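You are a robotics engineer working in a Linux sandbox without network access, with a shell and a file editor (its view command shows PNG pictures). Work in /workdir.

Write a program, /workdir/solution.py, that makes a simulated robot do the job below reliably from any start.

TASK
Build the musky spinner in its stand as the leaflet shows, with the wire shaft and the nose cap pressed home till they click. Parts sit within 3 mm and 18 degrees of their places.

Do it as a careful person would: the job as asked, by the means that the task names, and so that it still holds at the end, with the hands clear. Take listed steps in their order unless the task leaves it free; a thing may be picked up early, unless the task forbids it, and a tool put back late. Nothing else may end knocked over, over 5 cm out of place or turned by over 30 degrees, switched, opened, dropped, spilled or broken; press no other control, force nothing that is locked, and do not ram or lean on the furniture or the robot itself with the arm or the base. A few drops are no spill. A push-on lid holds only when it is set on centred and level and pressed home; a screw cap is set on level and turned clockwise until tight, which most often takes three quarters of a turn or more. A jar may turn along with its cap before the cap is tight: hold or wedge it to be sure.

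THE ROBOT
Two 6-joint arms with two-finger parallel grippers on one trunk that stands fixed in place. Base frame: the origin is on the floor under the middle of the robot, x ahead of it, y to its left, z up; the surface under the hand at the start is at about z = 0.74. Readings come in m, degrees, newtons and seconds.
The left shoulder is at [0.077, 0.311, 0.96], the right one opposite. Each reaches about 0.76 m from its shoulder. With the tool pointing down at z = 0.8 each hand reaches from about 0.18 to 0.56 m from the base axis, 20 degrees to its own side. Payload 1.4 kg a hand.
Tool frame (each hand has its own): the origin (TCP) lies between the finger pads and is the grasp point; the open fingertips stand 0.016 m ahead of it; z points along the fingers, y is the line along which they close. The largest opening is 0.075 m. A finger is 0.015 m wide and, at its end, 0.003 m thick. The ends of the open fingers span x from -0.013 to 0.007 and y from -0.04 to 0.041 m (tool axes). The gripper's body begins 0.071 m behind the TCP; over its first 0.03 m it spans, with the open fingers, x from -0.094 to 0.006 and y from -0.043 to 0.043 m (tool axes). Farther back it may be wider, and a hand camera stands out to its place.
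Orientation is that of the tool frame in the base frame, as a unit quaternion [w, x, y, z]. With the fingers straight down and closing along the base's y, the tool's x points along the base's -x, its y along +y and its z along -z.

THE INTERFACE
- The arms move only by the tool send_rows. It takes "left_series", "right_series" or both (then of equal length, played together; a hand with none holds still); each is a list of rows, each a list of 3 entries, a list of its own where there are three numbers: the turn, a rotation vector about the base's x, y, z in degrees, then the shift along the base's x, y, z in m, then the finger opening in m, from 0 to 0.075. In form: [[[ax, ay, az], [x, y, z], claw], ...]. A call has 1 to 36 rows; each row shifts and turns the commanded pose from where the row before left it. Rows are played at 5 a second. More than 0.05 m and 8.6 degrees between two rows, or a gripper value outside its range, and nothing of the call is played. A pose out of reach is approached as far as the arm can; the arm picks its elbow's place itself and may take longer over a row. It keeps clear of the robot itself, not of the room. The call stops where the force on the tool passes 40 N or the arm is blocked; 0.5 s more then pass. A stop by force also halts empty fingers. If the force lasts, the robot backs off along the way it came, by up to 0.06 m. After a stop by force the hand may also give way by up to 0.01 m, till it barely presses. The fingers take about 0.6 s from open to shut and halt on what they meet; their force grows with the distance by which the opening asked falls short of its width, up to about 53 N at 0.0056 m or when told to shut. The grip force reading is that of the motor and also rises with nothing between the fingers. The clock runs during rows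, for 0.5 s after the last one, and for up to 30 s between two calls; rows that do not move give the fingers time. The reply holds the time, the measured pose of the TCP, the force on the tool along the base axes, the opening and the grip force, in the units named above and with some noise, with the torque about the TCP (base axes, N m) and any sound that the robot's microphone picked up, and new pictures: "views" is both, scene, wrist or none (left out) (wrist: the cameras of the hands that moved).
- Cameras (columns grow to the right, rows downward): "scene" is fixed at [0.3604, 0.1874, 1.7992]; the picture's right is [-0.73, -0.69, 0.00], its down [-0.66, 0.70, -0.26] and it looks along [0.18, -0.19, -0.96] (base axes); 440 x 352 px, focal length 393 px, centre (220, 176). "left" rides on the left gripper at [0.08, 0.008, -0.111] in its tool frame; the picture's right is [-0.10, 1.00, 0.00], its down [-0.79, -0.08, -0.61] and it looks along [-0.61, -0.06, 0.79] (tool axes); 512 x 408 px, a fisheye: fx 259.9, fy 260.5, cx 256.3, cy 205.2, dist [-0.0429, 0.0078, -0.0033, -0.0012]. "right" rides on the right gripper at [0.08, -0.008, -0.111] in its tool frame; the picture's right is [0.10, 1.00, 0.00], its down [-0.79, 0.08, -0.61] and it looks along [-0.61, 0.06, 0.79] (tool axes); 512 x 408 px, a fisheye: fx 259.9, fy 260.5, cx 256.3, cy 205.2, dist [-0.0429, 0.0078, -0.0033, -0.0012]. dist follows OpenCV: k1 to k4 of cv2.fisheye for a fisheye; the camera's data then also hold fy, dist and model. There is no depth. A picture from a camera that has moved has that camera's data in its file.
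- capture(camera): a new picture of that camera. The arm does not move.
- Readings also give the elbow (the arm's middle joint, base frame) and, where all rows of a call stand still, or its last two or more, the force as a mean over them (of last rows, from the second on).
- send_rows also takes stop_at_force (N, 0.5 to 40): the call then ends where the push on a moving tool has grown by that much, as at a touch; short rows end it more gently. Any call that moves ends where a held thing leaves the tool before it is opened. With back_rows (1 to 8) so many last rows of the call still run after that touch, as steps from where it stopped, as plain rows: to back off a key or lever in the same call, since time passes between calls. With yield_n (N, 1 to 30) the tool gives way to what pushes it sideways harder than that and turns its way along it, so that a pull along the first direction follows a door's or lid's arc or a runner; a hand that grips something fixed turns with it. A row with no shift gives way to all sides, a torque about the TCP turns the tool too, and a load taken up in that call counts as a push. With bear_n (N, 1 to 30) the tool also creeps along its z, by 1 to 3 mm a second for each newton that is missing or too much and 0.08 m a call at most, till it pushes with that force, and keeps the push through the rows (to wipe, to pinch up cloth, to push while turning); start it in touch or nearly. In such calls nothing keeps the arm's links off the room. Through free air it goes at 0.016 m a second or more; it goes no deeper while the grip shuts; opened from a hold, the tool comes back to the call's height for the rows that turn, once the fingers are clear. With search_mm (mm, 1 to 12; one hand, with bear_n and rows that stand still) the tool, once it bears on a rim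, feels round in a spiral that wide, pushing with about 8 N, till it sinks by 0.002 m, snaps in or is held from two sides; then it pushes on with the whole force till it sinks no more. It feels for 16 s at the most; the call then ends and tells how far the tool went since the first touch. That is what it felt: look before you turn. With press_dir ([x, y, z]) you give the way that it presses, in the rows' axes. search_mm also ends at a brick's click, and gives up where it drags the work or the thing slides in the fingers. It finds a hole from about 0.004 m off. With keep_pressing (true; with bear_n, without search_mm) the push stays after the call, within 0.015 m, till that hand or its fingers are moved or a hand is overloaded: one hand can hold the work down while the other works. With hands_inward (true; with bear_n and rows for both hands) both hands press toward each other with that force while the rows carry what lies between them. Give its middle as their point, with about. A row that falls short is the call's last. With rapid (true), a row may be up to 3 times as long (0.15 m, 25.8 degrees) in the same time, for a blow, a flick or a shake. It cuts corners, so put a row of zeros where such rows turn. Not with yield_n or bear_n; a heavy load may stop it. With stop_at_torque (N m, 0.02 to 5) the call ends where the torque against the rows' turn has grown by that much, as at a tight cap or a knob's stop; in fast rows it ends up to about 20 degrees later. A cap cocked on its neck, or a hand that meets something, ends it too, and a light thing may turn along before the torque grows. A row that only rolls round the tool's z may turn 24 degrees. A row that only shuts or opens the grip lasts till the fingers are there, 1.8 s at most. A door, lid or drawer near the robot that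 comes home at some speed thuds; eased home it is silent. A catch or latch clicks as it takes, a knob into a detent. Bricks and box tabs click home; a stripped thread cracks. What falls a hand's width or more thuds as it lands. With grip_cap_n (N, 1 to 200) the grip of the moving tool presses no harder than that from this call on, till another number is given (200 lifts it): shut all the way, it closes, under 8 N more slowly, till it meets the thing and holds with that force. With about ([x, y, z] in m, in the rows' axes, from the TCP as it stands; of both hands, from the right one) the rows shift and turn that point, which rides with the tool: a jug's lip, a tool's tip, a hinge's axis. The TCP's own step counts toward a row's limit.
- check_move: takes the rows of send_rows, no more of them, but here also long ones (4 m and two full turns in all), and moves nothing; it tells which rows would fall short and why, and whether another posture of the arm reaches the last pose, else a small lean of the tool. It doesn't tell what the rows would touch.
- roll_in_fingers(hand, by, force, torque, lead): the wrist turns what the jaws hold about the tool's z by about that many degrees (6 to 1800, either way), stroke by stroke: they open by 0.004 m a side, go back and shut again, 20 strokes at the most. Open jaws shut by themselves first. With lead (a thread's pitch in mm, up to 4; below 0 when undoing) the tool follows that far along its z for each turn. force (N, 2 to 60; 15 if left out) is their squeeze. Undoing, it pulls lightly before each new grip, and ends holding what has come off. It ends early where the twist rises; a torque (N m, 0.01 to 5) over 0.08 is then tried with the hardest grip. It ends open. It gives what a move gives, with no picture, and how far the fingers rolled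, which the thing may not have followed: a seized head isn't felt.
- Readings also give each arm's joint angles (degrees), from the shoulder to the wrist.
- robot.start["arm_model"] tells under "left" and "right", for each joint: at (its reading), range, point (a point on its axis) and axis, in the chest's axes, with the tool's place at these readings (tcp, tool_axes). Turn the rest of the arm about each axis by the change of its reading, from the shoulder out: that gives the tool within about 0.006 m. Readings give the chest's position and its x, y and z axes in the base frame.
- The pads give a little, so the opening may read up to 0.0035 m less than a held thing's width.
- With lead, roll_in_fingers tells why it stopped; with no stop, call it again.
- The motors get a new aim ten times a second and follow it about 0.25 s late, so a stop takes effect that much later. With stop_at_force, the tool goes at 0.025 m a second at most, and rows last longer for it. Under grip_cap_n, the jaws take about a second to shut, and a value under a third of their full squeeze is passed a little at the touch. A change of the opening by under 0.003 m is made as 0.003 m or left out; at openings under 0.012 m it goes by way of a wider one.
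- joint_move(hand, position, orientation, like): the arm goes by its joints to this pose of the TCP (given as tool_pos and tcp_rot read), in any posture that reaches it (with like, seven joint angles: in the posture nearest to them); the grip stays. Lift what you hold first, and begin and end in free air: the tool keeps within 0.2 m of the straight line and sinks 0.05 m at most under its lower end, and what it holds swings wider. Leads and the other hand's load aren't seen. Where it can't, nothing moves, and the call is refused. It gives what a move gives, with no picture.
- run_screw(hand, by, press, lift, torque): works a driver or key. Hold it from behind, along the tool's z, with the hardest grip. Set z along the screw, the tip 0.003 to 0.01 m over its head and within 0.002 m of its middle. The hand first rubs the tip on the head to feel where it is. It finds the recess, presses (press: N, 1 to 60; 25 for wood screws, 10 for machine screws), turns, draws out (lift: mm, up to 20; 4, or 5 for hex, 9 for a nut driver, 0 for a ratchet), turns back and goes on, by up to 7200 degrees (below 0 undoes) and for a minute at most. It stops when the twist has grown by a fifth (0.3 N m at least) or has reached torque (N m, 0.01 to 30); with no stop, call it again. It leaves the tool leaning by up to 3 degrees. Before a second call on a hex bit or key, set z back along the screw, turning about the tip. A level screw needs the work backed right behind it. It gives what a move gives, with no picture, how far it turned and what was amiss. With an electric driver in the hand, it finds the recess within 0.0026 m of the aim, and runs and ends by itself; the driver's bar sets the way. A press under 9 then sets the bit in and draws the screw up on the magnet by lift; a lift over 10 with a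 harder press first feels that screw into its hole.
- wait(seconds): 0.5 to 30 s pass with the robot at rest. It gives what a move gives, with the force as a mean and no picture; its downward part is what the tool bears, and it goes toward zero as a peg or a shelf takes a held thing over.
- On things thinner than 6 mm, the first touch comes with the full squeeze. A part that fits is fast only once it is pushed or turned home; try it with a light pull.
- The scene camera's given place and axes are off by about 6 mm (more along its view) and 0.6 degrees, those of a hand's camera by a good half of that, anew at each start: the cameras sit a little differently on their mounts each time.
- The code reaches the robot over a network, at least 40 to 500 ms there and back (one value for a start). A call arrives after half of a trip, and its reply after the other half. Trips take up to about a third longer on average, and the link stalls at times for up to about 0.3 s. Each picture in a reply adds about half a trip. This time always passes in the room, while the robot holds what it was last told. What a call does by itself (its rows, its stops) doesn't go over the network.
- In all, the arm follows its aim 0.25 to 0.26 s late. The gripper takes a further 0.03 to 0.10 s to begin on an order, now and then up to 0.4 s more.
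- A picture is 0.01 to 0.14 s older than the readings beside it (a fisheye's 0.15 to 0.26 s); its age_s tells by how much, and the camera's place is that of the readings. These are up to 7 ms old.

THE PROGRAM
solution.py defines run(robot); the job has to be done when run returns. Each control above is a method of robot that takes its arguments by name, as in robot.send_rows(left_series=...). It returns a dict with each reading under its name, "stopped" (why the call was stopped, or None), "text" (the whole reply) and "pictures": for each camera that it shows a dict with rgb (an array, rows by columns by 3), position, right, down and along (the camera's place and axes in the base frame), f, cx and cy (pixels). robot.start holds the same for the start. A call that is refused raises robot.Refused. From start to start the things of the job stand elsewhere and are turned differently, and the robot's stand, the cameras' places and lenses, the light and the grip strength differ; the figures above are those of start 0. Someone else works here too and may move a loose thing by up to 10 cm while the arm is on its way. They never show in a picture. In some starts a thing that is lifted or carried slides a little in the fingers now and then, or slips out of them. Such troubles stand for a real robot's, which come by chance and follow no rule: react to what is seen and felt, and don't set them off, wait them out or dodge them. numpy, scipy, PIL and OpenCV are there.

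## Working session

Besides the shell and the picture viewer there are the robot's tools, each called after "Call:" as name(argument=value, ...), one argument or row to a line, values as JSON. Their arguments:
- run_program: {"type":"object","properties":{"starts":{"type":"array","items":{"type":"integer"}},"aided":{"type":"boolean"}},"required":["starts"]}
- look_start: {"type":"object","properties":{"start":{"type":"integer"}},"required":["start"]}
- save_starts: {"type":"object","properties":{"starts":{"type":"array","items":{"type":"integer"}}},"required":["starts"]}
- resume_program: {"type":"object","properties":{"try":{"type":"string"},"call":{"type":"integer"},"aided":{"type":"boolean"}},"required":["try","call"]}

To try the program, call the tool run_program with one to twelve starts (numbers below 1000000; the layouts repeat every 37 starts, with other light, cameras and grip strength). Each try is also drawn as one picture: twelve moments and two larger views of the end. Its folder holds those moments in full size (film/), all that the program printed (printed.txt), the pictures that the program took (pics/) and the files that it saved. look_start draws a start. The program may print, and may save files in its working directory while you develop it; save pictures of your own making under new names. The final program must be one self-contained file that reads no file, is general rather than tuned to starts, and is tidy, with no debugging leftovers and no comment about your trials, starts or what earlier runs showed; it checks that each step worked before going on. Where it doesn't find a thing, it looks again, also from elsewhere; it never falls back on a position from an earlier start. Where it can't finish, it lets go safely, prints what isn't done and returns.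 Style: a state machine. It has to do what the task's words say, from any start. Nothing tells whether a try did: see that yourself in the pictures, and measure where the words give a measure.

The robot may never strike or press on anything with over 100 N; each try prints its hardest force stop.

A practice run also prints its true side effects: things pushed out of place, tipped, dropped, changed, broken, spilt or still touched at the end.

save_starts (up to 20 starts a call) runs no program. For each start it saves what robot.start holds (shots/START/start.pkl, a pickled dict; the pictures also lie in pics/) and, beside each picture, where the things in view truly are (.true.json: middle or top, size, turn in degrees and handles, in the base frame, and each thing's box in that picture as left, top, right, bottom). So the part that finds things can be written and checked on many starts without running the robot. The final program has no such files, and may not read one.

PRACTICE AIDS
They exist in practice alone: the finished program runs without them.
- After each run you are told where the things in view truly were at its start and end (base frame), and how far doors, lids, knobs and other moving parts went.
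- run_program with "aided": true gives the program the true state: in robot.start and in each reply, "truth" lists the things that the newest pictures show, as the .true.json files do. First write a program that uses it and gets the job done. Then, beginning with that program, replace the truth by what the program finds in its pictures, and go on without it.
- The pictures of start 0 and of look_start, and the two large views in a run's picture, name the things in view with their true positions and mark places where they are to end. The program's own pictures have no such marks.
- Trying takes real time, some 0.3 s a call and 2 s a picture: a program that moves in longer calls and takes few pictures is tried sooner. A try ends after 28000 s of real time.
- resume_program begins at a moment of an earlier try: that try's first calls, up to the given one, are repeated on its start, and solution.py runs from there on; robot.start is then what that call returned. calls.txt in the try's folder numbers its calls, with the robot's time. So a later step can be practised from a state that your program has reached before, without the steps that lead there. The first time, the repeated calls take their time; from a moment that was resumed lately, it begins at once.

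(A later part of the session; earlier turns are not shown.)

```bash
cd /workdir && cat src/g_job.py | head -520
```

```text
# ---------------------------------------------------------------- the job

PROBES = np.array([0, 1.8, -1.8, 3.6, -3.6]) * MM
PATIENCE = 8


class Job:
    """The state machine. Each state does one step, checks it and returns the next state.

    survey, find, arrange, then for each part: choose, fetch, offer, align, thread, lower, (press,) release, check;
    then inspect and finish. A thing that stands badly goes from fetch to set_down. Any trouble leads to recover."""

    def __init__(self, robot):
        self.bench = Bench(robot)
        self.planner = Planner(self.bench)
        self.surveyed, self.built, self.setbacks, self.faults = False, [], [], []
        self.part = self.hand = self.grasp = self.target = None
        self.yaw, self.bias, self.probes, self.offers = 0.0, np.zeros(3), 0, 0

    def run(self):
        state = self.survey
        while state:
            state = self.advance(state)

    def advance(self, state):
        try:
            return state()
        except Trouble as trouble:
            print(f'{state.__name__}: {trouble}')
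            self.setbacks.append(trouble)
            if state in (self.give_up, self.finish):
                return self.finish if state == self.give_up else self.report
            return self.recover if len(self.setbacks) < PATIENCE else self.give_up

    @property
    def stand(self):
        return self.bench.things[STAND]

    # -- getting ready

    def survey(self):
        bench = self.bench
        bench.first_look()
        bench.find_board()
        bench.refine_arms((6, 4, 3, 2, 1.5))
        bench.refine_arms((3, 2, 1.5))
        bench.views += bench.scan(ON_BOARD)
        bench.refine_arms((3, 2, 1.5))
        self.surveyed = True
        return self.find

    def reorient(self):
        self.bench.follow_board()
        return self.find

    def find(self):
        for design in list(self.bench.missing):
            self.bench.locate(design)
        self.bench.views = []
        return self.arrange

    def arrange(self):
        """Brings the stand to where both hands work well, and a spoon that could topple out of reach nearer."""
        bench, planner = self.bench, self.planner
        spoon = bench.things.get(LARGE_SPOON)
        place = planner.stand_place()
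        if planner.awkwardness(self.stand.p) < max(0.08 if self.built else 0.03, planner.awkwardness(place) + 0.012):
            place = self.stand.p
        if spoon and spoon.T[2, 2] > 0.7 and min(hand.span(spoon.p) for hand in bench.hands) > 0.6:
            return self.make_way(LARGE_SPOON, place)
        if np.linalg.norm(place - self.stand.p) == 0:
            if not self.built:
                bench.measure(STAND)
            return self.choose
        for design, body in bench.things.items():
            gap = np.linalg.norm((skin_of(body.pieces, body.T) - place)[:, :2], axis=1).min()
            if design is not STAND and gap < 0.066:
                return self.make_way(design, place)
        bench.measure(STAND)
        self.part = STAND
        self.grasp, self.target = planner.shift(STAND, [place])
        return self.fetch

    def make_way(self, design, reserved):
        """Plans to set a loose part at a place that is easy to reach and clear of a reserved one."""
        self.bench.measure(design)
        places = self.planner.free_places(design, self.bench.things[design].p, self.bench.hands, reserved)
        self.part = design
        self.grasp, self.target = self.planner.shift(design, places)
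        return self.fetch

    # -- taking a part

    def choose(self):
        bench, planner = self.bench, self.planner
        if len(self.built) == len(LEAFLET):
            return self.inspect
        self.part = design = LEAFLET[len(self.built)]
        if not bench.seated(design):
            bench.measure(design)
        self.grasp, self.target = planner.building_grasp(design, bench.things[design].T), None
        neighbour, gap = planner.neighbour(design)
        if bench.seated(design) and gap < (0.008 if self.grasp else 0.07):
            return self.make_way(neighbour, design.seat)
        if self.grasp is None:
            places = planner.free_places(design, bench.things[design].p, bench.hands)
            self.grasp, self.target = planner.shift(design, places, build=True)
        return self.fetch

    def fetch(self):
        bench, design, grasp = self.bench, self.part, self.grasp
        self.hand = hand = grasp.hand
        self.offers = 0
        self.planner.note_attempt(design, grasp)
        part = self.sight(bench.travel(hand, grasp.q, grasp.opening, picture=True))
        try:
            hand.settle(backed(part.T @ grasp.approach, 16 * MM), 2 * MM)
            stretched = hand.shortfall(hand.q) > 2 * MM
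            reply = hand.glide(backed(part.T @ grasp.approach, 7 * MM), 0.003, picture=stretched, hold=5 * stretched)
            part = self.sight(reply) if stretched else part
            hand.settle(part.T @ grasp.approach)
        except Trouble:
            hand.glide(backed(hand.T, STANDOFF), 0.004)
            raise
        hand.held = Body(part.pieces, grasp.closed(inverse(hand.T) @ part.T))
        del bench.things[design]
        hand.grip(0, 20)
        hand.grip(0)
        if not self.holding():
            raise Trouble(f'the {design.name} is not between the fingers')
        start = hand.T
        hand.bear(design.weight)
        hand.glide(shifted(start, 10 * MM * UP), 0.002)
        self.fit_held([hand.view(hand.glide(shifted(start, LIFT * UP), 0.004, picture=True))], [])
        return self.offer if self.target is None else self.set_down

    def sight(self, reply):
        """Fits the part that is to be taken, and corrects the hand's pose by the kit round it."""
        bench, hand, design = self.bench, self.hand, self.part
        fits = []
        for aside in (0, 6 * MM):
            part = bench.loosened(design, bench.things[design].T, 0.7 * MM, 1.5 * DEG)
            view = bench.register(hand.view(reply), 1 * MM, 0.2 * DEG, (4, 3, 2, 1.5), [part], [design], aside)
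            fits.append((view.matched + 2 * part.seen[0, 1], view, part))
        _, view, part = max(fits, key=first)
        if match(part) < 0.4:
            bench.lose(design, part.p)
            raise Trouble(f'the {design.name} is not where it was')
        hand.drift = view.T @ inverse(hand.T @ hand.mount) @ hand.drift
        return part

    def holding(self):
        hand = self.hand
        return hand.claw == 0 and max(0.8 * MM, self.grasp.width - 5 * MM) < hand.opening < self.grasp.width + 5 * MM

    def fit_held(self, views, others):
        """Fits the held part, which may have slid between the pads or turned about them.

        The first view is the hand's own, which cannot judge depth. From the side, the fingers hide all of a bead,
        and too much of the other small parts to judge their tilt."""
        hand, design, pieces = self.hand, self.part, self.hand.held.pieces
        views = views[:1] if design.tiny else views
        sight, across = unit((PAD - hand.mount[:3, 3]) * [1, 0, 1]), np.array([0.0, 1.0, 0.0])
        axes = hand.T[:3, :3] @ np.column_stack([sight, across, cross(sight, across)])
        others = [Body(b.pieces, b.T, weight=0) for b in others]
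        turn = 0.1 * DEG if design.small else 1 * DEG if self.grasp.normal is None else 3 * DEG

        def fitted(T):
            body = Body(pieces, T, [0.7 * MM * (len(views) > 1), 0.3 * MM, 1 * MM, turn, 2 * turn, turn], axes)
            fit(views, [body] + others, (4, 2.5, 2, 1.5))
            return body

        part = fitted(hand.T @ hand.held.T)
        if min(match(part, k) for k in range(len(views))) < 0.6:
            T, pads, steps = part.prior, hand.pads, np.arange(-7, 8)
            moves = [(axes[:, 2] * MM, 0 * UP), (0 * UP, axes[:, 1] * 3 * DEG * (not design.small)),
                     (axes[:, 0] * MM * (len(views) > 1), 0 * UP)]
            for shift, swing in 2 * [move for move in moves if np.any(move)]:
                poses = [pose(pads + k * shift, rot(k * swing)) @ pose(-pads) @ T for k in steps]
                scores = [sum(support(v, Body(pieces, P), others) for v in views) for P in poses]
                T = poses[np.argmax(scores * (1 - 0.002 * steps ** 2))]
            slid = fitted(T)
            part = slid if match(slid) > match(part) + 0.12 else part
        self.seen = part
        if match(part) < (0.4 if self.target is None else 0.2):
            raise Trouble(f'the {design.name} does not show in the fingers')
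        hand.held.T = inverse(hand.T) @ part.T

    def set_down(self):
        bench, hand, design = self.bench, self.hand, self.part
        above = hand.solve(shifted(self.target, LIFT * UP))
        bench.travel(hand, above, speed=0.015, hold=2)
        hand.settle(shifted(self.target, 10 * MM * UP), 3 * MM)
        hand.glide(shifted(self.target, -1 * MM * UP), 0.002, free=False, hold=2)
        hand.bear(0.0)
        self.let_go(hand.T @ hand.held.T)
        hand.glide(backed(hand.T, STANDOFF), 0.004)
        return self.arrange

    def let_go(self, T):
        """Opens the fingers, and notes that what they held is at T."""
        hand = self.hand
        self.bench.things[self.part] = hand.held
        self.bench.place(self.part, T)
        hand.held, hand.burden = None, 0.0
        hand.grip(self.grasp.opening)

    # -- building it in

    def tool_for(self, height):
        """The tool's pose that puts the held part on the stand's axis with its foot at that height."""
        return self.stand.T @ pose(UP * height + self.bias, yawed(self.yaw)) @ inverse(self.hand.held.T)

    def offset(self):
        """How far the held part's leading end is aside from its way, the height of its foot, and its tilt."""
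        T = inverse(self.stand.T) @ self.hand.T @ self.hand.held.T
        lead = apply(T, -UP * TANG * (self.part is SHAFT)) - self.bias
        return math.hypot(*lead[:2]), T[2, 3], angle_between(T[:3, 2], UP)

    def offer(self):
        """One hand brings the part over the stand while the other goes to watch it from the side."""
        bench, hand, design = self.bench, self.hand, self.part
        watcher = bench.other(hand)
        self.bias, self.probes, self.offers, hand.clicked = np.zeros(3), 0, self.offers + 1, False
        turn = self.planner.turn_at_stand(design, hand, hand.held.T)
        if turn is None:
            raise Trouble(f'the {design.name} cannot be brought to the stand')
        self.yaw = turn[1]
        above, below = (hand.solve(self.tool_for(z)) for z in (hover_height(design), release_height(design, hand.held.T)))
        top, elevations = (STAND.height, (20, 30, 40)) if design is SHAFT else (TIP, (-8, 2, 12))
        T = hand.tool_at(above)
        post = self.planner.post(watcher, self.stand.p + UP * top, yaw_of(T[:3, 2] + T[:3, 0]),
                                 np.roll(elevations, 1 - self.offers),
                                 [hand.cloud(q) for q in np.linspace(above, below, 4)])
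        if post is None:
            raise Trouble('there is no place to watch from')
        bench.travel(watcher, post, WIDE)
        bench.travel(hand, above, speed=0.025, hold=2)
        if np.abs(watcher.q - post).max() > 8 * DEG:
            bench.travel(watcher, post, hold=2)
        return self.align

    def observe(self, reaches, reply=None):
        """Fits the stand and the held part to both cameras' pictures, and corrects both hands' poses by that."""
        hand, watcher = self.hand, self.bench.other(self.hand)
        mine, theirs = hand.view(reply), watcher.view()
        fingers, mine.own, as_read = Body(gripper(hand.opening), hand.T), [], theirs.T
        others = [fingers, Body(hand.held.pieces, hand.T @ hand.held.T, weight=0)]

        def fitted(shift):
            stand = Body(self.stand.pieces, shifted(self.stand.T, shift), [2 * MM, 2 * MM, MM, 0.3 * DEG, 0.3 * DEG, 0])
            theirs.T = as_read
            fit([mine, theirs.loosen([1.2 * MM] * 3 + [0.2 * DEG] * 3)], others + [stand], reaches)
            return min(match(stand, 0), match(stand, 1)), stand, theirs.T

        quality, stand, T = fitted(np.zeros(3))
        if quality < 0.6:
            offsets, theirs.T = grid(8 * MM, 0.5 * MM), as_read
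            score = sweep([mine, theirs], [Body(self.stand.pieces, self.stand.T)], offsets, others)
            quality, stand, T = max((quality + 0.05, stand, T), fitted(offsets[score.argmax()]), key=first)
        self.col, theirs.T = stand, T
        if quality < 0.35:
            raise Trouble('the stand does not show where it should')
        correction = self.stand.T @ inverse(stand.T)
        watcher.drift = correction @ T @ inverse(as_read) @ watcher.drift
        self.fit_held([mine, theirs.loosen([0] * 6)], [fingers, stand])
        hand.drift = correction @ hand.drift

    def align(self):
        """Comes down in stages, correcting at each."""
        hand, entry = self.hand, entry_height(self.part)
        self.observe((7, 5, 3, 2, 1.5))
        for stage, gap in enumerate((12, 7, 4, 4, 4, 4, 4, 4)):
            self.observe((4, 2.5, 2, 1.5), hand.glide(self.tool_for(entry + gap * MM), 0.003, picture=True))
            aside, _, tilt = self.offset()
            if stage and aside < (0.7 + 0.1 * stage) * MM and tilt < (2 + 0.3 * stage) * DEG:
                return self.thread
        raise Trouble(f'the {self.part.name} does not line up')

    def thread(self):
        """Sets the part on; where it stays up, it is tried a little nearer and farther."""
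        hand, entry = self.hand, entry_height(self.part)
        depth = unit((hand.T[:3, :3] @ (PAD - hand.mount[:3, 3])) * [1, 1, 0])
        hand.glide(self.tool_for(entry - 6 * MM), 0.0015, free=False, hold=2)
        if self.offset()[1] > entry - 3 * MM:
            hand.stir(1.8 * MM)
        if self.offset()[1] < entry - 2.5 * MM and self.is_on(depth):
            return self.lower
        hand.glide(self.tool_for(entry + 12 * MM), 0.002, hold=2)
        self.probes += 1
        if self.probes == len(PROBES):
            raise Trouble(f'the {self.part.name} does not go on')
        self.bias = PROBES[self.probes] * depth
        return self.align

    def is_on(self, depth):
        """Whether the part has gone on and not past: a small one is tugged both ways, the others are seen there."""
        hand, entry = self.hand, entry_height(self.part)
        hand.glide(self.tool_for(entry - 9 * MM), 0.0015, free=False, hold=2)
        aside, height, _ = self.offset()
        if height > entry - 5 * MM:
            return False
        if self.part.small:
            ends = [hand.sway(np.outer(steps, depth) * MM) for steps in ((3, 6), (-4, -8, -12), (3, 6))]
            self.tugged = (ends[0] - ends[1]) @ depth
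            return (ends[0] - ends[1]) @ depth < (6 if aside < 2.2 * MM else 4.6) * MM
        self.observe((6, 4, 2.5, 2, 1.5))
        return self.offset()[0] < 3 * MM

    def lower(self):
        """Carries the part down. A loose part is held lightly, so that it can follow the wire."""
        hand, design = self.hand, self.part
        height, end = self.offset()[1], release_height(design, hand.held.T)
        if design in PRESSED:
            hand.glide(self.tool_for(max(end, height - 5 * MM)), 0.002, free=False, hold=1)
            return self.press
        try:
            for stage in np.linspace(height, end, math.ceil(max(height - end, 1e-4) / 0.025) + 1)[1:]:
                hand.glide(self.tool_for(stage), 0.003, hold=1, grip_cap_n=10)
                if self.offset()[1] > stage + 8 * MM:
                    break
        except Trouble as trouble:
            print(f'The {design.name} is let go early: {trouble}')
        return self.release

    def press(self):
        """Pushes straight down, in strokes that grow till the click is heard."""
        hand = self.hand
        for force in (8, 12, 16, 20, 24, 28, 28, 32):
            if force > 20:
                self.observe((4, 2.5, 2, 1.5))
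            if hand.stroke(self.tool_for(self.offset()[1]), force) < force and not hand.clicked:
                print(f'The {hand.name} arm has no room to push with {force} N.')
            if hand.clicked:
                return self.release
        raise Trouble(f'the {self.part.name} has not clicked')

    def release(self):
        hand = self.hand
        self.let_go(self.stand.T @ pose(UP * seat_height(self.part), yawed(self.yaw)))
        away = -unit((hand.T[:3, 2] + hand.T[:3, 0]) * [1, 1, 0]) + 0.3 * UP
        hand.glide(shifted(hand.T, 0.04 * away), 0.005, hold=2)
        return self.check

    def fit_on_stand(self, views, parts):
        """Fits parts, given with their poses, to views of the stand; tells how each differs, or None if unseen."""
        bodies = [Body(d.pieces, T, [1 * MM, 1 * MM, 2.5 * MM, 1 * DEG, 1 * DEG, 6 * DEG * d.bladed]) for d, T in parts]
        stand = Body(self.stand.pieces if len(parts) == 1 else STAND.pieces, self.stand.T,
                     [1 * MM, 1 * MM, 0.5 * MM, 0.2 * DEG, 0.2 * DEG, 0])
        fit([view.loosen([0.7 * MM] * 3 + [0.15 * DEG] * 3) for view in views], bodies + [stand], (5, 3, 2, 1.5))
        self.seen = bodies
        return [difference(inverse(stand.T) @ b.T, inverse(stand.prior) @ b.prior) if match(b) > 0.5 else None
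                for b in bodies]

    def check(self):
        """Sees that the part sits in its place, and from then on counts it as a piece of the stand."""
        bench, design = self.bench, self.part
        T = bench.things[design].T
        off, = self.fit_on_stand([hand.view() for hand in bench.hands], [(design, T)])
        if off is None:
            views = bench.look_at(middle_of(design, T), elevations=(15, 25, 5), without=[design, STAND])
            off, = self.fit_on_stand(views, [(design, T)])
        if off is None:
            bench.lose(design, T[:3, 3])
            raise Trouble(f'the {design.name} is not on the stand')
        self.off = off
        if design in PRESSED and not self.hand.clicked:
            bench.place(design, shifted(T, off[:3]))
            raise Trouble(f'the {design.name} is not pressed home')
        local = inverse(self.stand.T) @ bench.things.pop(design).T @ pose(R=yawed(off[5]))
        self.stand.pieces = self.stand.pieces + [piece.placed(local) for piece in design.pieces]
        if design is LARGE_SPOON:
            self.planner.spoon_yaw = yaw_of(local[:3, 0])
        self.built.append((design, local))
        self.setbacks = []
        return self.choose

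    # -- ending

    def inspect(self):
        """Looks at the whole spinner once more; the shaft is hidden by now, and the blades may hide a bead."""
        parts = [(design, self.stand.T @ local) for design, local in self.built]
        views = self.bench.look_at(self.stand.p + 0.17 * UP, distances=(0.24, 0.28, 0.33), elevations=(15, 25, 5),
                                   dip=12, without=[STAND])
        self.offs = self.fit_on_stand(views, parts)
        self.faults = [design for (design, _), off in zip(parts, self.offs)
                       if design is not SHAFT and (not design.tiny if off is None else abs(off[2]) > 3 * MM)]
        return self.finish

    def finish(self):
        for hand in 2 * self.bench.hands if self.surveyed else []:
            self.bench.park(hand)
        return self.report

    def report(self):
        undone = LEAFLET[len(self.built):]
        if undone:
            print('Not done; still to be built in:', ', '.join(design.name for design in undone))
        elif self.faults:
            print('Built, but not seen in place at the end:', ', '.join(design.name for design in self.faults))
        else:
            print('The spinner is built.')

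    # -- when something goes wrong

    def over_stand(self):
        return self.part is not STAND and np.linalg.norm((self.hand.pads - self.stand.p)[:2]) < 0.02

    def recover(self):
        """Gets the working hand clear, and picks the step to go on from."""
        bench, hand = self.bench, self.hand
        if not self.surveyed:
            return self.survey
        if hand is None or hand.held is None:
            return self.reorient if len(self.setbacks) % 2 == 0 else self.find
        hand.play_rows([], hold=2)
        if not self.holding():
            if self.over_stand():
                return self.release
            self.let_go(hand.T @ hand.held.T)
            hand.relax()
            bench.lose(self.part, hand.pads)
            if hand.pads[2] < 0.07:
                hand.glide(backed(hand.T, STANDOFF), 0.004)
            return self.find
        if self.over_stand():
            rise = hover_height(self.part) + 0.01 - self.offset()[1]
            hand.glide(shifted(hand.T, UP * max(rise, 1 * MM)), 0.003)
        if self.target is not None:
            return self.set_down
        if 0 < self.offers < 3 - self.part.tiny and STAND not in bench.missing:
            bench.measure(STAND)
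            return self.offer
        self.target = self.planner.drop_off(self.part, self.grasp, hand.held.T)
        return self.set_down

    def give_up(self):
        """Leaves what is in the hand on the wire if it is there, else on the board."""
        hand = self.hand
        if hand and hand.held:
            if self.over_stand() and self.offset()[1] < entry_height(self.part) - 4 * MM:
                self.release()
            else:
                self.target = self.target if self.part is STAND else self.planner.drop_off(self.part, self.grasp, hand.held.T)
                self.set_down()
        return self.finish


def run(robot):
    Job(robot).run()
```

```bash
cd /workdir && cat src/e_bench.py
```

```text
# ---------------------------------------------------------------- what is where

# Places to look at, mirrored for the right hand, and from how many sides.
ON_BOARD = ((-0.09, 0.19, 1), (0.09, 0.22, 2), (0.11, 0.03, 2), (-0.07, 0.03, 1))
OFF_BOARD = ((-0.2, 0.08, 2), (-0.17, 0.26, 1), (0.0, 0.3, 2), (0.19, 0.25, 2), (0.2, 0.08, 2))
PARKED = np.radians([-12, -5, 100, 50, 90, 0])
# A part is taken as found where this share of its outline lies on edges.
SURE = 0.48
# The tilt of a spoon that lies on the face of one blade.
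ON_FACE = 118


def coloured(view, colour):
    """Which pixels have that colour; None for the greys, which only their outlines tell from the ground."""
    r, g, b = cv2.split(view.image + 6)
    tests = {'red': lambda: (r > 2 * g) & (r > 1.8 * b) & (g < 1.45 * b) & (r > 40),
             'green': lambda: (g > 1.3 * r) & (g > 1.5 * b) & (g > 35),
             'purple': lambda: (b > 1.5 * g) & (r > 1.15 * g) & (b > 35),
             'orange': lambda: (r > 1.55 * g) & (g > 1.45 * b) & (r > 40),
             'brass': lambda: (r > 1.05 * g) & (r < 1.55 * g) & (g > 1.7 * b) & (r > 40)}
    return tests[colour]() if colour in tests else None


def colour_spots(view):
    """Directions, in the camera's frame, of the red, green and purple spots of a picture."""
    spots = {}
    for colour in ('red', 'green', 'purple'):
        _, _, stats, centres = cv2.connectedComponentsWithStats(coloured(view, colour).astype(np.uint8))
        spots[colour] = np.vstack([view.directions(centres[1:][stats[1:, 4] >= 8]), [0, 0, -1]])
    return spots


def spot_misses(view, camera):
    """For each coloured part of the kit: how far the nearest spot of its colour is from where it should show."""
    misses = []
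    for design in (GREEN, FIRST_RED, SECOND_RED, BULLET, SHAFT):
        away = view.spots[design.pieces[0].colour] - unit(apply(inverse(camera), design.seat + UP * design.height / 2))
        misses.append(away[np.argmin((away * away).sum(1))])
    return np.array(misses)


def tilted(yaw, tilt, spin):
    """A part's turn, from angles in degrees: spun about its bore, tilted, and then turned about the vertical."""
    return yawed(yaw * DEG) @ rot([tilt * DEG, 0, 0]) @ yawed(spin * DEG)


def resting(design, place, R):
    """The pose of a part that rests, turned like that, with the middle of its coloured portion over a place."""
    middle = R @ design.mark.mean(0) * [1, 1, 0]
    return pose(np.append(place[:2], float(ground(place)) - (design.points @ R[2]).min()) - middle, R)


def ways_to_rest(design, R):
    """How a part that is turned like R may be laid on level ground, each way with a cost.

    That is the nearest of its rests; a spoon that lies on its face had better be rolled onto its edges."""
    def nearest(rests):
        turns = [tilted(0, tilt, spin) for tilt, spin in rests]
        turns = [yawed(math.atan2(M[1, 0] - M[0, 1], M[0, 0] + M[1, 1])) @ L for L in turns for M in [R @ L.T]]
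        return max(turns, key=lambda L: np.sum(L * R))

    level = nearest(itertools.product(design.rests, range(0, 360, 180 if design.bladed else 5)))
    face = nearest([(ON_FACE, 90), (ON_FACE, 270)])
    if design.bladed and np.sum(face * R) > np.sum(level * R):
        return [(0, nearest([(max(design.rests), spin)])) for spin in (0, 180)] + [(2, face)]
    return [(0, level)]


def settled(design, T):
    """The pose of a lying spoon, made exact if it is nearly that in which it rests on level ground."""
    level = ways_to_rest(design, T[:3, :3])[0][1]
    if np.linalg.norm(rotvec(level @ T[:3, :3].T)) < 8 * DEG and not np.ptp(ground(apply(T, design.points))):
        return resting(design, middle_of(design, T), level)
    return T


def spoon_poses(design, views, place, count=6):
    """Different poses of a spoon round a place, lying in any way, that lay the rims of its blades on edges.

    Many poses are drawn at random; in each round the best are kept and improved by ever smaller changes."""
    random, maps, centre = np.random.default_rng(0), [EdgeMap(v, place) for v in views], design.mark.mean(0)
    rims = np.vstack([blade.points[:32:2] for blade in design.pieces[1:]]) - centre
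    hull = np.vstack([rims, design.pieces[0].points[::8] - centre])
    R = Rotation.from_quat(random.normal(size=(30000, 4))).as_matrix()[:, None]
    p = place + random.normal(size=(30000, 1, 3)) * 0.011
    for keep, width, step in ((900, 5, 3), (500, 4, 2.5), (300, 3, 2), (200, 3, 1.5), (120, 2, 1.2), (80, 2, 0.8),
                              (50, 1, 0.6), (50, 1, 0.4)):
        X = p[:, :, None] + hull @ R.swapaxes(2, 3)
        sunk = (ground(X) - X[..., 2]).max(2)
        lift = (sunk if p.shape[1] == 1 else np.maximum(0, sunk - 1.5 * MM))[..., None] * UP
        p, loops = p + lift, (X + lift[:, :, None])[:, :, :len(rims)].reshape(*sunk.shape, 2, -1, 3)
        for edges in maps:
            edges.widen(width)
        blades = sum(edges.score(loops) for edges in maps)
        score = blades.sum(2) + blades.min(2)
        rows = np.argsort(-score.max(1))[:keep]
        R, p = R[rows, score.argmax(1)[rows]], p[rows, score.argmax(1)[rows]]
        change = random.normal(size=(keep, 9000 // keep, 6)) * step * np.repeat([0.7 * MM, 2.5 * DEG], 3)
        change[:, 0] = 0
        turns = Rotation.from_rotvec(change[..., 3:].reshape(-1, 3)).as_matrix().reshape(keep, -1, 3, 3)
        R, p = turns @ R[:, None], p[:, None] + change[..., :3]
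    poses = []
    for turn, middle in zip(R[:, 0], p[:, 0]):
        T = pose(middle - turn @ centre, turn)
        if all(np.linalg.norm(T[:3, 3] - P[:3, 3]) > 5 * MM or abs(T[:3, 0] @ P[:3, 0]) < 0.97 for P in poses):
            poses.append(T)
    return poses[:count]


def middle_of(design, T):
    return apply(T, design.mark.mean(0))


def skin_of(pieces, T):
    return apply(T, np.vstack([piece.skin for piece in pieces]))


class Bench:
    """The two hands and all that they know of the things on the table."""

    def __init__(self, robot):
        self.robot = robot
        self.hands = [Hand(robot, 'left'), Hand(robot, 'right')]
        self.things = {d: Body(d.pieces, pose(d.seat)) for d in LEAFLET if d.seat is not None}
        self.pegs = Body(PEGS, pose())
        self.missing = dict.fromkeys([STAND, SKIRT, LARGE_SPOON, SMALL_SPOON])
        self.views = []

    def other(self, hand):
        return self.hands[hand is self.hands[0]]

    def place(self, design, T):
        """Notes where a thing is; the stand stays upright and keeps what is built on it."""
        if design is STAND:
            T = pose([*T[:2, 3], float(ground(T[:3, 3]))])
        elif design.bladed and T[2, 2] < 0.7:
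            T = settled(design, T)
        self.things[design] = Body(self.things[design].pieces if design in self.things else design.pieces, T)
        self.missing.pop(design, None)

    def lose(self, design, near):
        """Notes that a thing has to be looked for, and where to begin."""
        self.missing[design] = np.array([near[0], near[1], 0.01])
        if design is not STAND:
            self.things.pop(design, None)

    def scenery(self, *without):
        """The known things as bodies that stay where they are in a fit; only those on their pegs count in it."""
        return [self.pegs] + [Body(b.pieces, b.T, weight=self.seated(d)) for d, b in self.things.items()
                              if d not in without]

    def seated(self, design):
        return design.seat is not None and np.linalg.norm(self.things[design].p - design.seat) < 2 * MM

    def obstacles(self, *without):
        return np.vstack([skin_of(b.pieces, b.T) for b in self.scenery(*without)])

    def room(self, hand, opening=None, without=(), alone=False, careful=False, cargo=True, extra=()):
        """careful: keep above all loose things, as some of them have not been found yet."""
        points, other = np.vstack([self.obstacles(*without), *extra]), None if alone else self.other(hand)
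        if other:
            points = np.vstack([points, other.cloud()])
            if other.held:
                points = np.vstack([points, skin_of(other.held.pieces, other.T @ other.held.T)])
        load = skin_of(hand.held.pieces, hand.held.T) if hand.held and cargo else None
        return Room(hand, points, hand.opening if opening is None else opening, load, 0.065 if careful else -1.0, other)

    def travel(self, hand, goal, opening=None, speed=0.035, **options):
        """Takes a hand to joint angles by a clear way, parking the other one if that is in the way.

        The fingers narrow to the opening before the way, or widen to it after."""
        hand.drift, pause = pose(), []
        if opening is not None and opening < hand.claw:
            hand.claw, pause = opening, [hand.q]
        for attempt in range(3):
            room = self.room(hand, hand.claw or hand.opening, careful=bool(self.missing))
            way = room.route(goal, thorough=attempt > 0) if room.of_arm(goal) > 2 * MM else None
            if way and (attempt or hand.allowed(way)):
                with contextlib.suppress(NoWay):
                    return hand.follow(pause + way, speed, opening=opening, **options)
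                pause = []
            if not self.park(self.other(hand)) and self.park(hand):
                self.park(self.other(hand))
        raise NoWay(f'no clear way for the {hand.name} hand')

    def park(self, hand):
        """Takes a hand up to its own side, and tells whether there was a way."""
        hand.drift = pose()
        if np.abs(hand.q - PARKED).max() < 5 * DEG:
            return True
        way = self.room(hand).route(PARKED, thorough=True)
        if way and hand.allowed(way):
            hand.follow(way, 0.035)
            return True
        return False

    # -- finding the board and the errors of the arms

    def first_look(self):
        """Pictures from poses that are high and near enough to be safe before anything is known."""
        self.views = []

        def go(hand, x, y, z, heading, pitch, roll, **options):
            s = hand.side
            q = hand.chain.solve(pose([x, 0.05 + s * y, z], tool_axes(s * heading * DEG, pitch * DEG, s * roll * DEG)))
            return hand.follow([q], 0.04, hold=2, **options)

        for hand in self.hands:
            for pitch in (65, 78, 50):
                go(hand, 0.37, 0.3 - 0.05 * hand.side, 1.05, 0, pitch, 0)
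                if hand.find_mount():
                    break
            else:
                raise Trouble(f'the {hand.name} camera does not show the fingers clearly')
        for hand in self.hands:
            for spot in ((.34, .26, .93, -40, 28, 18), (.29, .2, 1.0, -15, 3, 0), (.37, .07, .93, -12, 22, -22),
                         (.28, .03, .95, -40, 10, 0), (.35, .16, .99, 15, 12, 22), (.36, .22, .92, -5, 15, -20)):
                self.views.append(hand.view(go(hand, *spot, picture=True)))
            go(hand, 0.27, 0.38, 1.02, 0, 20, 0)

    def find_board(self):
        """Places the board, and with it both arms, by the kit's coloured parts."""
        for view in self.views:
            view.spots = colour_spots(view)

        def support(shift):
            misses = np.vstack([spot_misses(v, shifted(v.T, -shift)) for v in self.views])
            return np.exp(-0.5 * (misses ** 2).sum(1) / 0.07 ** 2).sum()

        origin = max(grid(0.24, 0.03) + [0.48, 0.05, 0.749], key=support)
        for hand in self.hands:
            hand.frame, hand.errors = pose(-origin), Hand.USUAL.copy()
            views = [v for v in self.views if v.hand is hand]

            def misses(errors):
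                return np.vstack([spot_misses(v, hand.tool_at(v.q, v.play, errors) @ hand.mount) for v in views])

            for width in (0.09, 0.05, 0.025, 0.012):
                weight = 3 / width / (1 + (misses(hand.errors) ** 2).sum(1, keepdims=True) / width ** 2)
                hand.calibrate(lambda errors: (misses(errors) * weight).ravel(), 2)
            if (np.linalg.norm(misses(hand.errors), axis=1) < 0.015).sum() < 2 * len(views):
                raise Trouble('the kit is not in sight')

    def landmarks(self, eye, *without):
        return self.scenery(*without) + [Body(board_edges(eye), pose(), weight=0.3)]

    def register(self, view, shift=0.7 * MM, turn=0.15 * DEG, reaches=(3, 2, 1.5), loose=(), without=(), aside=0.0):
        """Corrects a view's pose by the known things in it; loose bodies are fitted along with it.

        aside: so far round its pose the view is first tried."""
        hand = view.hand
        view.tool = hand.tool_at(view.q, view.play)
        view.T = view.tool @ hand.mount
        view.own[0].T = view.tool
        known = self.landmarks(view.p, *without)
        fans = [grid(aside, 0.6 * MM) @ view.T[:3, :3].T] if aside else []
        if hand.shortfall(view.q) > 2 * MM:
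            joints = hand.bones(view.q)[0]
            fans.insert(0, np.outer(np.arange(-2 * MM, 1.3 * hand.shortfall(view.q), MM), unit(joints[2] - joints[0])))
        for offsets in fans:
            score = sweep([view], [b for b in known if b.weight] + list(loose), offsets)
            view.T = shifted(view.T, -offsets[np.argmax(score * (1 - 4 * np.linalg.norm(offsets, axis=1)))])
            view.own[0].T = view.T @ inverse(hand.mount)
        view.loosen([shift] * 3 + [turn] * 3)
        fit([view], known + list(loose), reaches)
        view.own[0].T = view.T @ inverse(hand.mount)
        view.matched = sum(b.seen[0, 1] for b in known[:-1])
        view.covariance = view.basis @ np.linalg.inv(view.information) @ view.basis.T
        view.loosen([0] * 6)
        return view

    def refine_arms(self, reaches):
        """Fits the arms' errors to the outlines of the kit in all pictures so far."""
        for hand in self.hands:
            views = [self.register(v, 4 * MM, 1 * DEG, reaches) for v in self.views if v.hand is hand]
            views = [v for v in views if v.matched > 40]
            if len(views) < 4:
                raise Trouble('the kit does not show clearly')
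            floor = np.diag([0.4 * MM] * 3 + [0.07 * DEG] * 3) ** 2
            roots = [np.linalg.cholesky(np.linalg.inv(4 * v.covariance + floor)).T for v in views]
            hand.calibrate(lambda errors: np.concatenate([
                root @ difference(hand.tool_at(v.q, v.play, errors) @ hand.mount, v.T)
                for v, root in zip(views, roots)]))
        for view in self.views:
            self.register(view)

    # -- looking

    def vantages(self, point, hands, seen_from=(), distances=(0.2, 0.26, 0.34), elevations=(50, 35, 65), dip=20,
                 without=()):
        """Hands and their joint angles for a clear view of a point, from a side not yet used; the best first.

        dip: how far under the camera's axis the point is to show."""
        options = []
        for hand, turn, (i, distance), (j, elevation) in itertools.product(
                hands, range(-90, 91, 15), enumerate(distances), enumerate(elevations)):
            heading = hand.bearing(point) + turn * DEG
            sight = yawed(heading) @ [math.cos(elevation * DEG), 0, -math.sin(elevation * DEG)]
            apart = [angle_between(sight, s) / DEG for s in seen_from]
            sameness = max([0] + [max(60 - a, 2 * (a - 75)) for a in apart])
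            options.append((abs(turn) / 60 + 0.6 * i + 0.3 * j + sameness / 12 + 4 * hand.span(point), len(options),
                            hand, heading, sight, distance, elevation))
        rooms = {hand: self.room(hand, WIDE, alone=True, careful=bool(self.missing)) for hand in hands}
        solids = self.obstacles(*without) - point
        for _, _, hand, heading, sight, distance, elevation in sorted(options):
            along = -solids @ sight
            if ((along > 0.02) & (np.linalg.norm(solids + along[:, None] * sight, axis=1) < 0.008)).sum() > 3:
                continue
            R = tool_axes(heading, (53 + dip - elevation) * DEG)
            q = hand.solve(pose(point - distance * sight - R @ hand.mount[:3, 3], R))
            if q is not None and q[2] > 32 * DEG and rooms[hand].of_arm(q) > 0.015:
                yield hand, q

    def look_at(self, point, count=2, hands=None, **options):
        """Registered views of a point from different sides."""
        views, hands = [], hands or [hand for hand in self.hands if not hand.held]
        for _ in range(count):
            vantages = self.vantages(point, hands, [unit(point - v.p) for v in views], **options)
            for hand, q in itertools.islice(vantages, 0, 9, 3):
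                with contextlib.suppress(NoWay):
                    view = hand.view(self.travel(hand, q, WIDE, picture=True))
                    views.append(self.register(view, without=options.get('without', ())))
                    break
        return views

    def scan(self, spots):
        """Views of these places of both halves of the table, so many of each."""
        views = []
        for side, (x, y, count) in itertools.product(self.hands, spots):
            views += self.look_at(np.array([x, y * side.side, 0.01]), count, None if side.held else [side],
                                  distances=(0.24, 0.3, 0.38))
        return views

    def board_in(self, views):
        """The board's pose in these views, and by how much it matches better there than where it was."""
        edges = [piece for eye in ((1, 1, 0), (-1, -1, 0)) for piece in board_edges(np.array(eye))[:2]]
        pieces = PEGS + edges + board_edges(np.zeros(3))[4:]
        others, offsets, guesses = [Body(b.pieces, b.T, weight=0) for b in self.scenery()[1:]], grid(0.04, 0.002), []
        for yaw in np.radians(np.arange(-6, 6.5, 0.75)):
            score = sweep(views, [Body(pieces, pose(R=yawed(yaw)))], offsets, others)
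            guesses.append((score.max(), pose(offsets[score.argmax()], yawed(yaw))))
        boards = [Body(pieces, T, [3 * MM, 3 * MM, 0, 0, 0, 1 * DEG]) for T in (pose(), max(guesses, key=first)[1])]
        for board in boards:
            fit(views, [board] + others, (4, 3))
            fit([copy.copy(v).loosen([0.7 * MM] * 3 + [0.15 * DEG] * 3) for v in views], [board] + others, (3, 2, 1.5))
        return boards[1].T, match(boards[1]) - match(boards[0])

    def follow_board(self):
        """Looks whether the board has been pushed; if so, the frame of the work goes along with it."""
        views = self.scan([(0.07, 0.19, 1), (-0.06, 0.16, 1)])
        for view in views:
            view.T = view.tool @ view.hand.mount
            view.own[0].T = view.tool
        T, gain = self.board_in(views)
        if gain > 0.1:
            self.views = []
            for hand in self.hands:
                hand.frame = inverse(T) @ hand.frame

    # -- finding a part

    def evidence(self, design, view):
        """Per pixel: how much it looks like the part, and whether it shows anything but known things."""
        like = coloured(view, design.colour)
        free = np.ones(view.image.shape[:2], np.uint8)
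        for body in self.scenery(design) + view.own:
            for piece in body.pieces:
                o = Outline(view, body, piece, 5.0)
                if len(o.X):
                    corners = np.round(o.polygon).astype(np.int32)
                    cv2.polylines(free, [corners], False, 0, 8)
                    if piece.kind == 'solid':
                        cv2.fillPoly(free, [corners], 0)
        if like is None:
            smooth = cv2.GaussianBlur(view.image, (0, 0), 0.6)
            slope = np.linalg.norm(np.dstack([cv2.Sobel(smooth, -1, i, 1 - i, scale=0.25) for i in (0, 1)]), axis=2)
            like = np.clip(slope / (view.grain + 0.035 * smooth.mean(2)) - 0.8, 0, 1)
            for corners in (RIM, RIM + UP * TABLE):
                cv2.polylines(free, [view.trace(corners)], True, 0, 6)
            cv2.polylines(free, [view.trace(LABEL)], True, 0, 6)
            cv2.fillPoly(free, [view.trace(LABEL)], 0)
            free *= cv2.fillPoly(np.zeros_like(free), [view.trace(FIELD)], 1)
        return np.dstack([like * free, free]).astype(np.float32)

    def likely_places(self, design, views, count):
        """Places where the views agree that there is something like the part."""
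        step = 3 * MM
        X = np.stack(np.meshgrid(np.arange(-0.18, 0.23, step), np.arange(-0.3, 0.295, step), [0.0], indexing='ij'),
                     -1)[:, :, 0]
        size = np.ptp(design.mark, axis=0)
        heights = [0.03, 0.05] if design is STAND else np.array([0.3, 0.7]) * size.min()
        total = np.zeros(X.shape[:2] + (len(heights), 2))
        for view in views:
            image = self.evidence(design, view)
            for k, height in enumerate(heights):
                X[..., 2] = ground(X) + height
                uv = view.project(X)
                nearness = np.minimum(1, 0.25 / np.linalg.norm(X - view.p, axis=2)) ** 2
                total[:, :, k] += view.sample(uv, image) * (view.inside(uv, 8) * nearness)[..., None]
        score = ((total[..., 0] / (total[..., 1] + 0.1 * len(views) + 1e-6)) ** 2).sum(2)
        score = cv2.GaussianBlur(score, (0, 0), size.max() / 5 / step)
        places = []
        for _ in range(count):
            places.append(X.reshape(-1, 3)[score.argmax()].copy())
            score[np.linalg.norm((X - places[-1])[..., :2], axis=2) < 0.03] = -1
        return places

    def loosened(self, design, T, shift=3 * MM, turn=6 * DEG):
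        """A body for a part at about T, free in the ways in which it can differ from that."""
        pieces = self.things[design].pieces if design in self.things else design.pieces
        if not design.bladed and T[2, 2] > 0.99:
            return Body(pieces, T, [shift, shift, shift / 4, turn / 6, turn / 6, 0])
        return Body(pieces, T, [shift] * 3 + [turn, turn, turn * design.bladed], T[:3, :3])

    def best_views(self, views, point, count):
        """The views that show a point best, from different sides."""
        def worth(view):
            ray = unit(apply(inverse(view.T), [point]))
            hidden = any(np.isfinite(o.meets(ray)[0]) for o in view.own_outlines())
            return (view.inside(view.project(point), 12) and not hidden) / np.linalg.norm(point - view.p)

        worths, chosen = {v: worth(v) for v in views}, []
        while len(chosen) < count and worths and max(worths.values()) > 0:
            chosen.append(max(worths, key=worths.get))
            for v in worths:
                worths[v] *= min(1, angle_between(point - v.p, point - chosen[-1].p) / (40 * DEG))
            del worths[chosen[-1]]
        return chosen

    def guesses(self, design, views, place, others):
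        """Poses of a part round a place that are worth fitting."""
        if design.bladed:
            return spoon_poses(design, views, place)
        offsets, guesses = grid(0.024, 0.002), []
        if design.seat is not None and np.linalg.norm((design.seat - place)[:2]) < 0.025:
            guesses.append((1.0, pose(design.seat)))
        for tilt in design.rests:
            for yaw in range(0, 360, 3 if design is SHAFT else 12) if tilt else [0]:
                T = resting(design, place, tilted(yaw, tilt, 0))
                score = sweep(views[:3], [Body(design.pieces, T)], offsets, others)
                guesses.append((score.max(), shifted(T, offsets[score.argmax()])))
        return [T for _, T in sorted(guesses, key=first)[-3:]]

    def identify(self, design, views, place):
        """The part's best fit round a place, and how well it matches."""
        views, best = self.best_views(views, place, 4), (0.0, None)
        others = [Body([p for p in b.pieces if np.linalg.norm(apply(b.T, p.points.mean(0)) - place) < 0.15],
                       b.T, weight=0) for b in self.scenery(design)]
        for T in self.guesses(design, views, place, others) if views else []:
            body = self.loosened(design, T, 4 * MM, 8 * DEG)
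            fit(views, [body] + others, (4, 3))
            fit([copy.copy(v).loosen([0.5 * MM] * 3 + [0.1 * DEG] * 3) for v in views], [body] + others, (3, 2, 1.5))
            best = max(best, (match(body), body), key=first)
        return best

    def search(self, design, views, places=None):
        """The part's best fit, anywhere on or beside the board if no places are given, and how well it matches."""
        best = (0.0, None)
        for place in places or self.likely_places(design, views, 5):
            best = max(best, self.identify(design, views, place), key=first)
            if best[0] > 0.65:
                break
        return best

    def locate(self, design):
        """Looks for a missing thing: round its last place, then all over the board, then beside it."""
        if self.missing[design] is not None:
            self.views += self.look_at(self.missing[design], distances=(0.3, 0.26, 0.36), without=[design])
        for spots in ((), ON_BOARD, OFF_BOARD):
            self.views += self.scan(spots)
            quality, body = self.search(design, self.views)
            if 0.25 < quality < 0.7:
                self.views += self.look_at(middle_of(design, body.T), without=[design])
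                quality, body = self.search(design, self.views)
            if quality > SURE:
                return self.place(design, body.T)
        self.views = []
        raise Trouble(f'the {design.name} is nowhere to be seen')

    def measure(self, design):
        """Places a loose thing exactly, by two close views."""
        T = self.things[design].T
        views = self.look_at(middle_of(design, T), distances=(0.17, 0.21, 0.26, 0.34), without=[design])
        body = self.loosened(design, T, 2 * MM, 5 * DEG)
        others = [Body(b.pieces, b.T, weight=0) for b in self.scenery(design)]
        fit(views, [body] + others, (5, 3))
        fit([copy.copy(v).loosen([0.4 * MM] * 3 + [0.08 * DEG] * 3) for v in views], [body] + others, (3, 2, 1.5))
        if match(body) < 0.65:
            body = max((match(body), body), self.search(design, views, [middle_of(design, T)]), key=first)[1]
        if match(body) < SURE:
            self.lose(design, T[:3, 3])
            raise Trouble(f'the {design.name} is not where it was')
        self.place(design, body.T)
```

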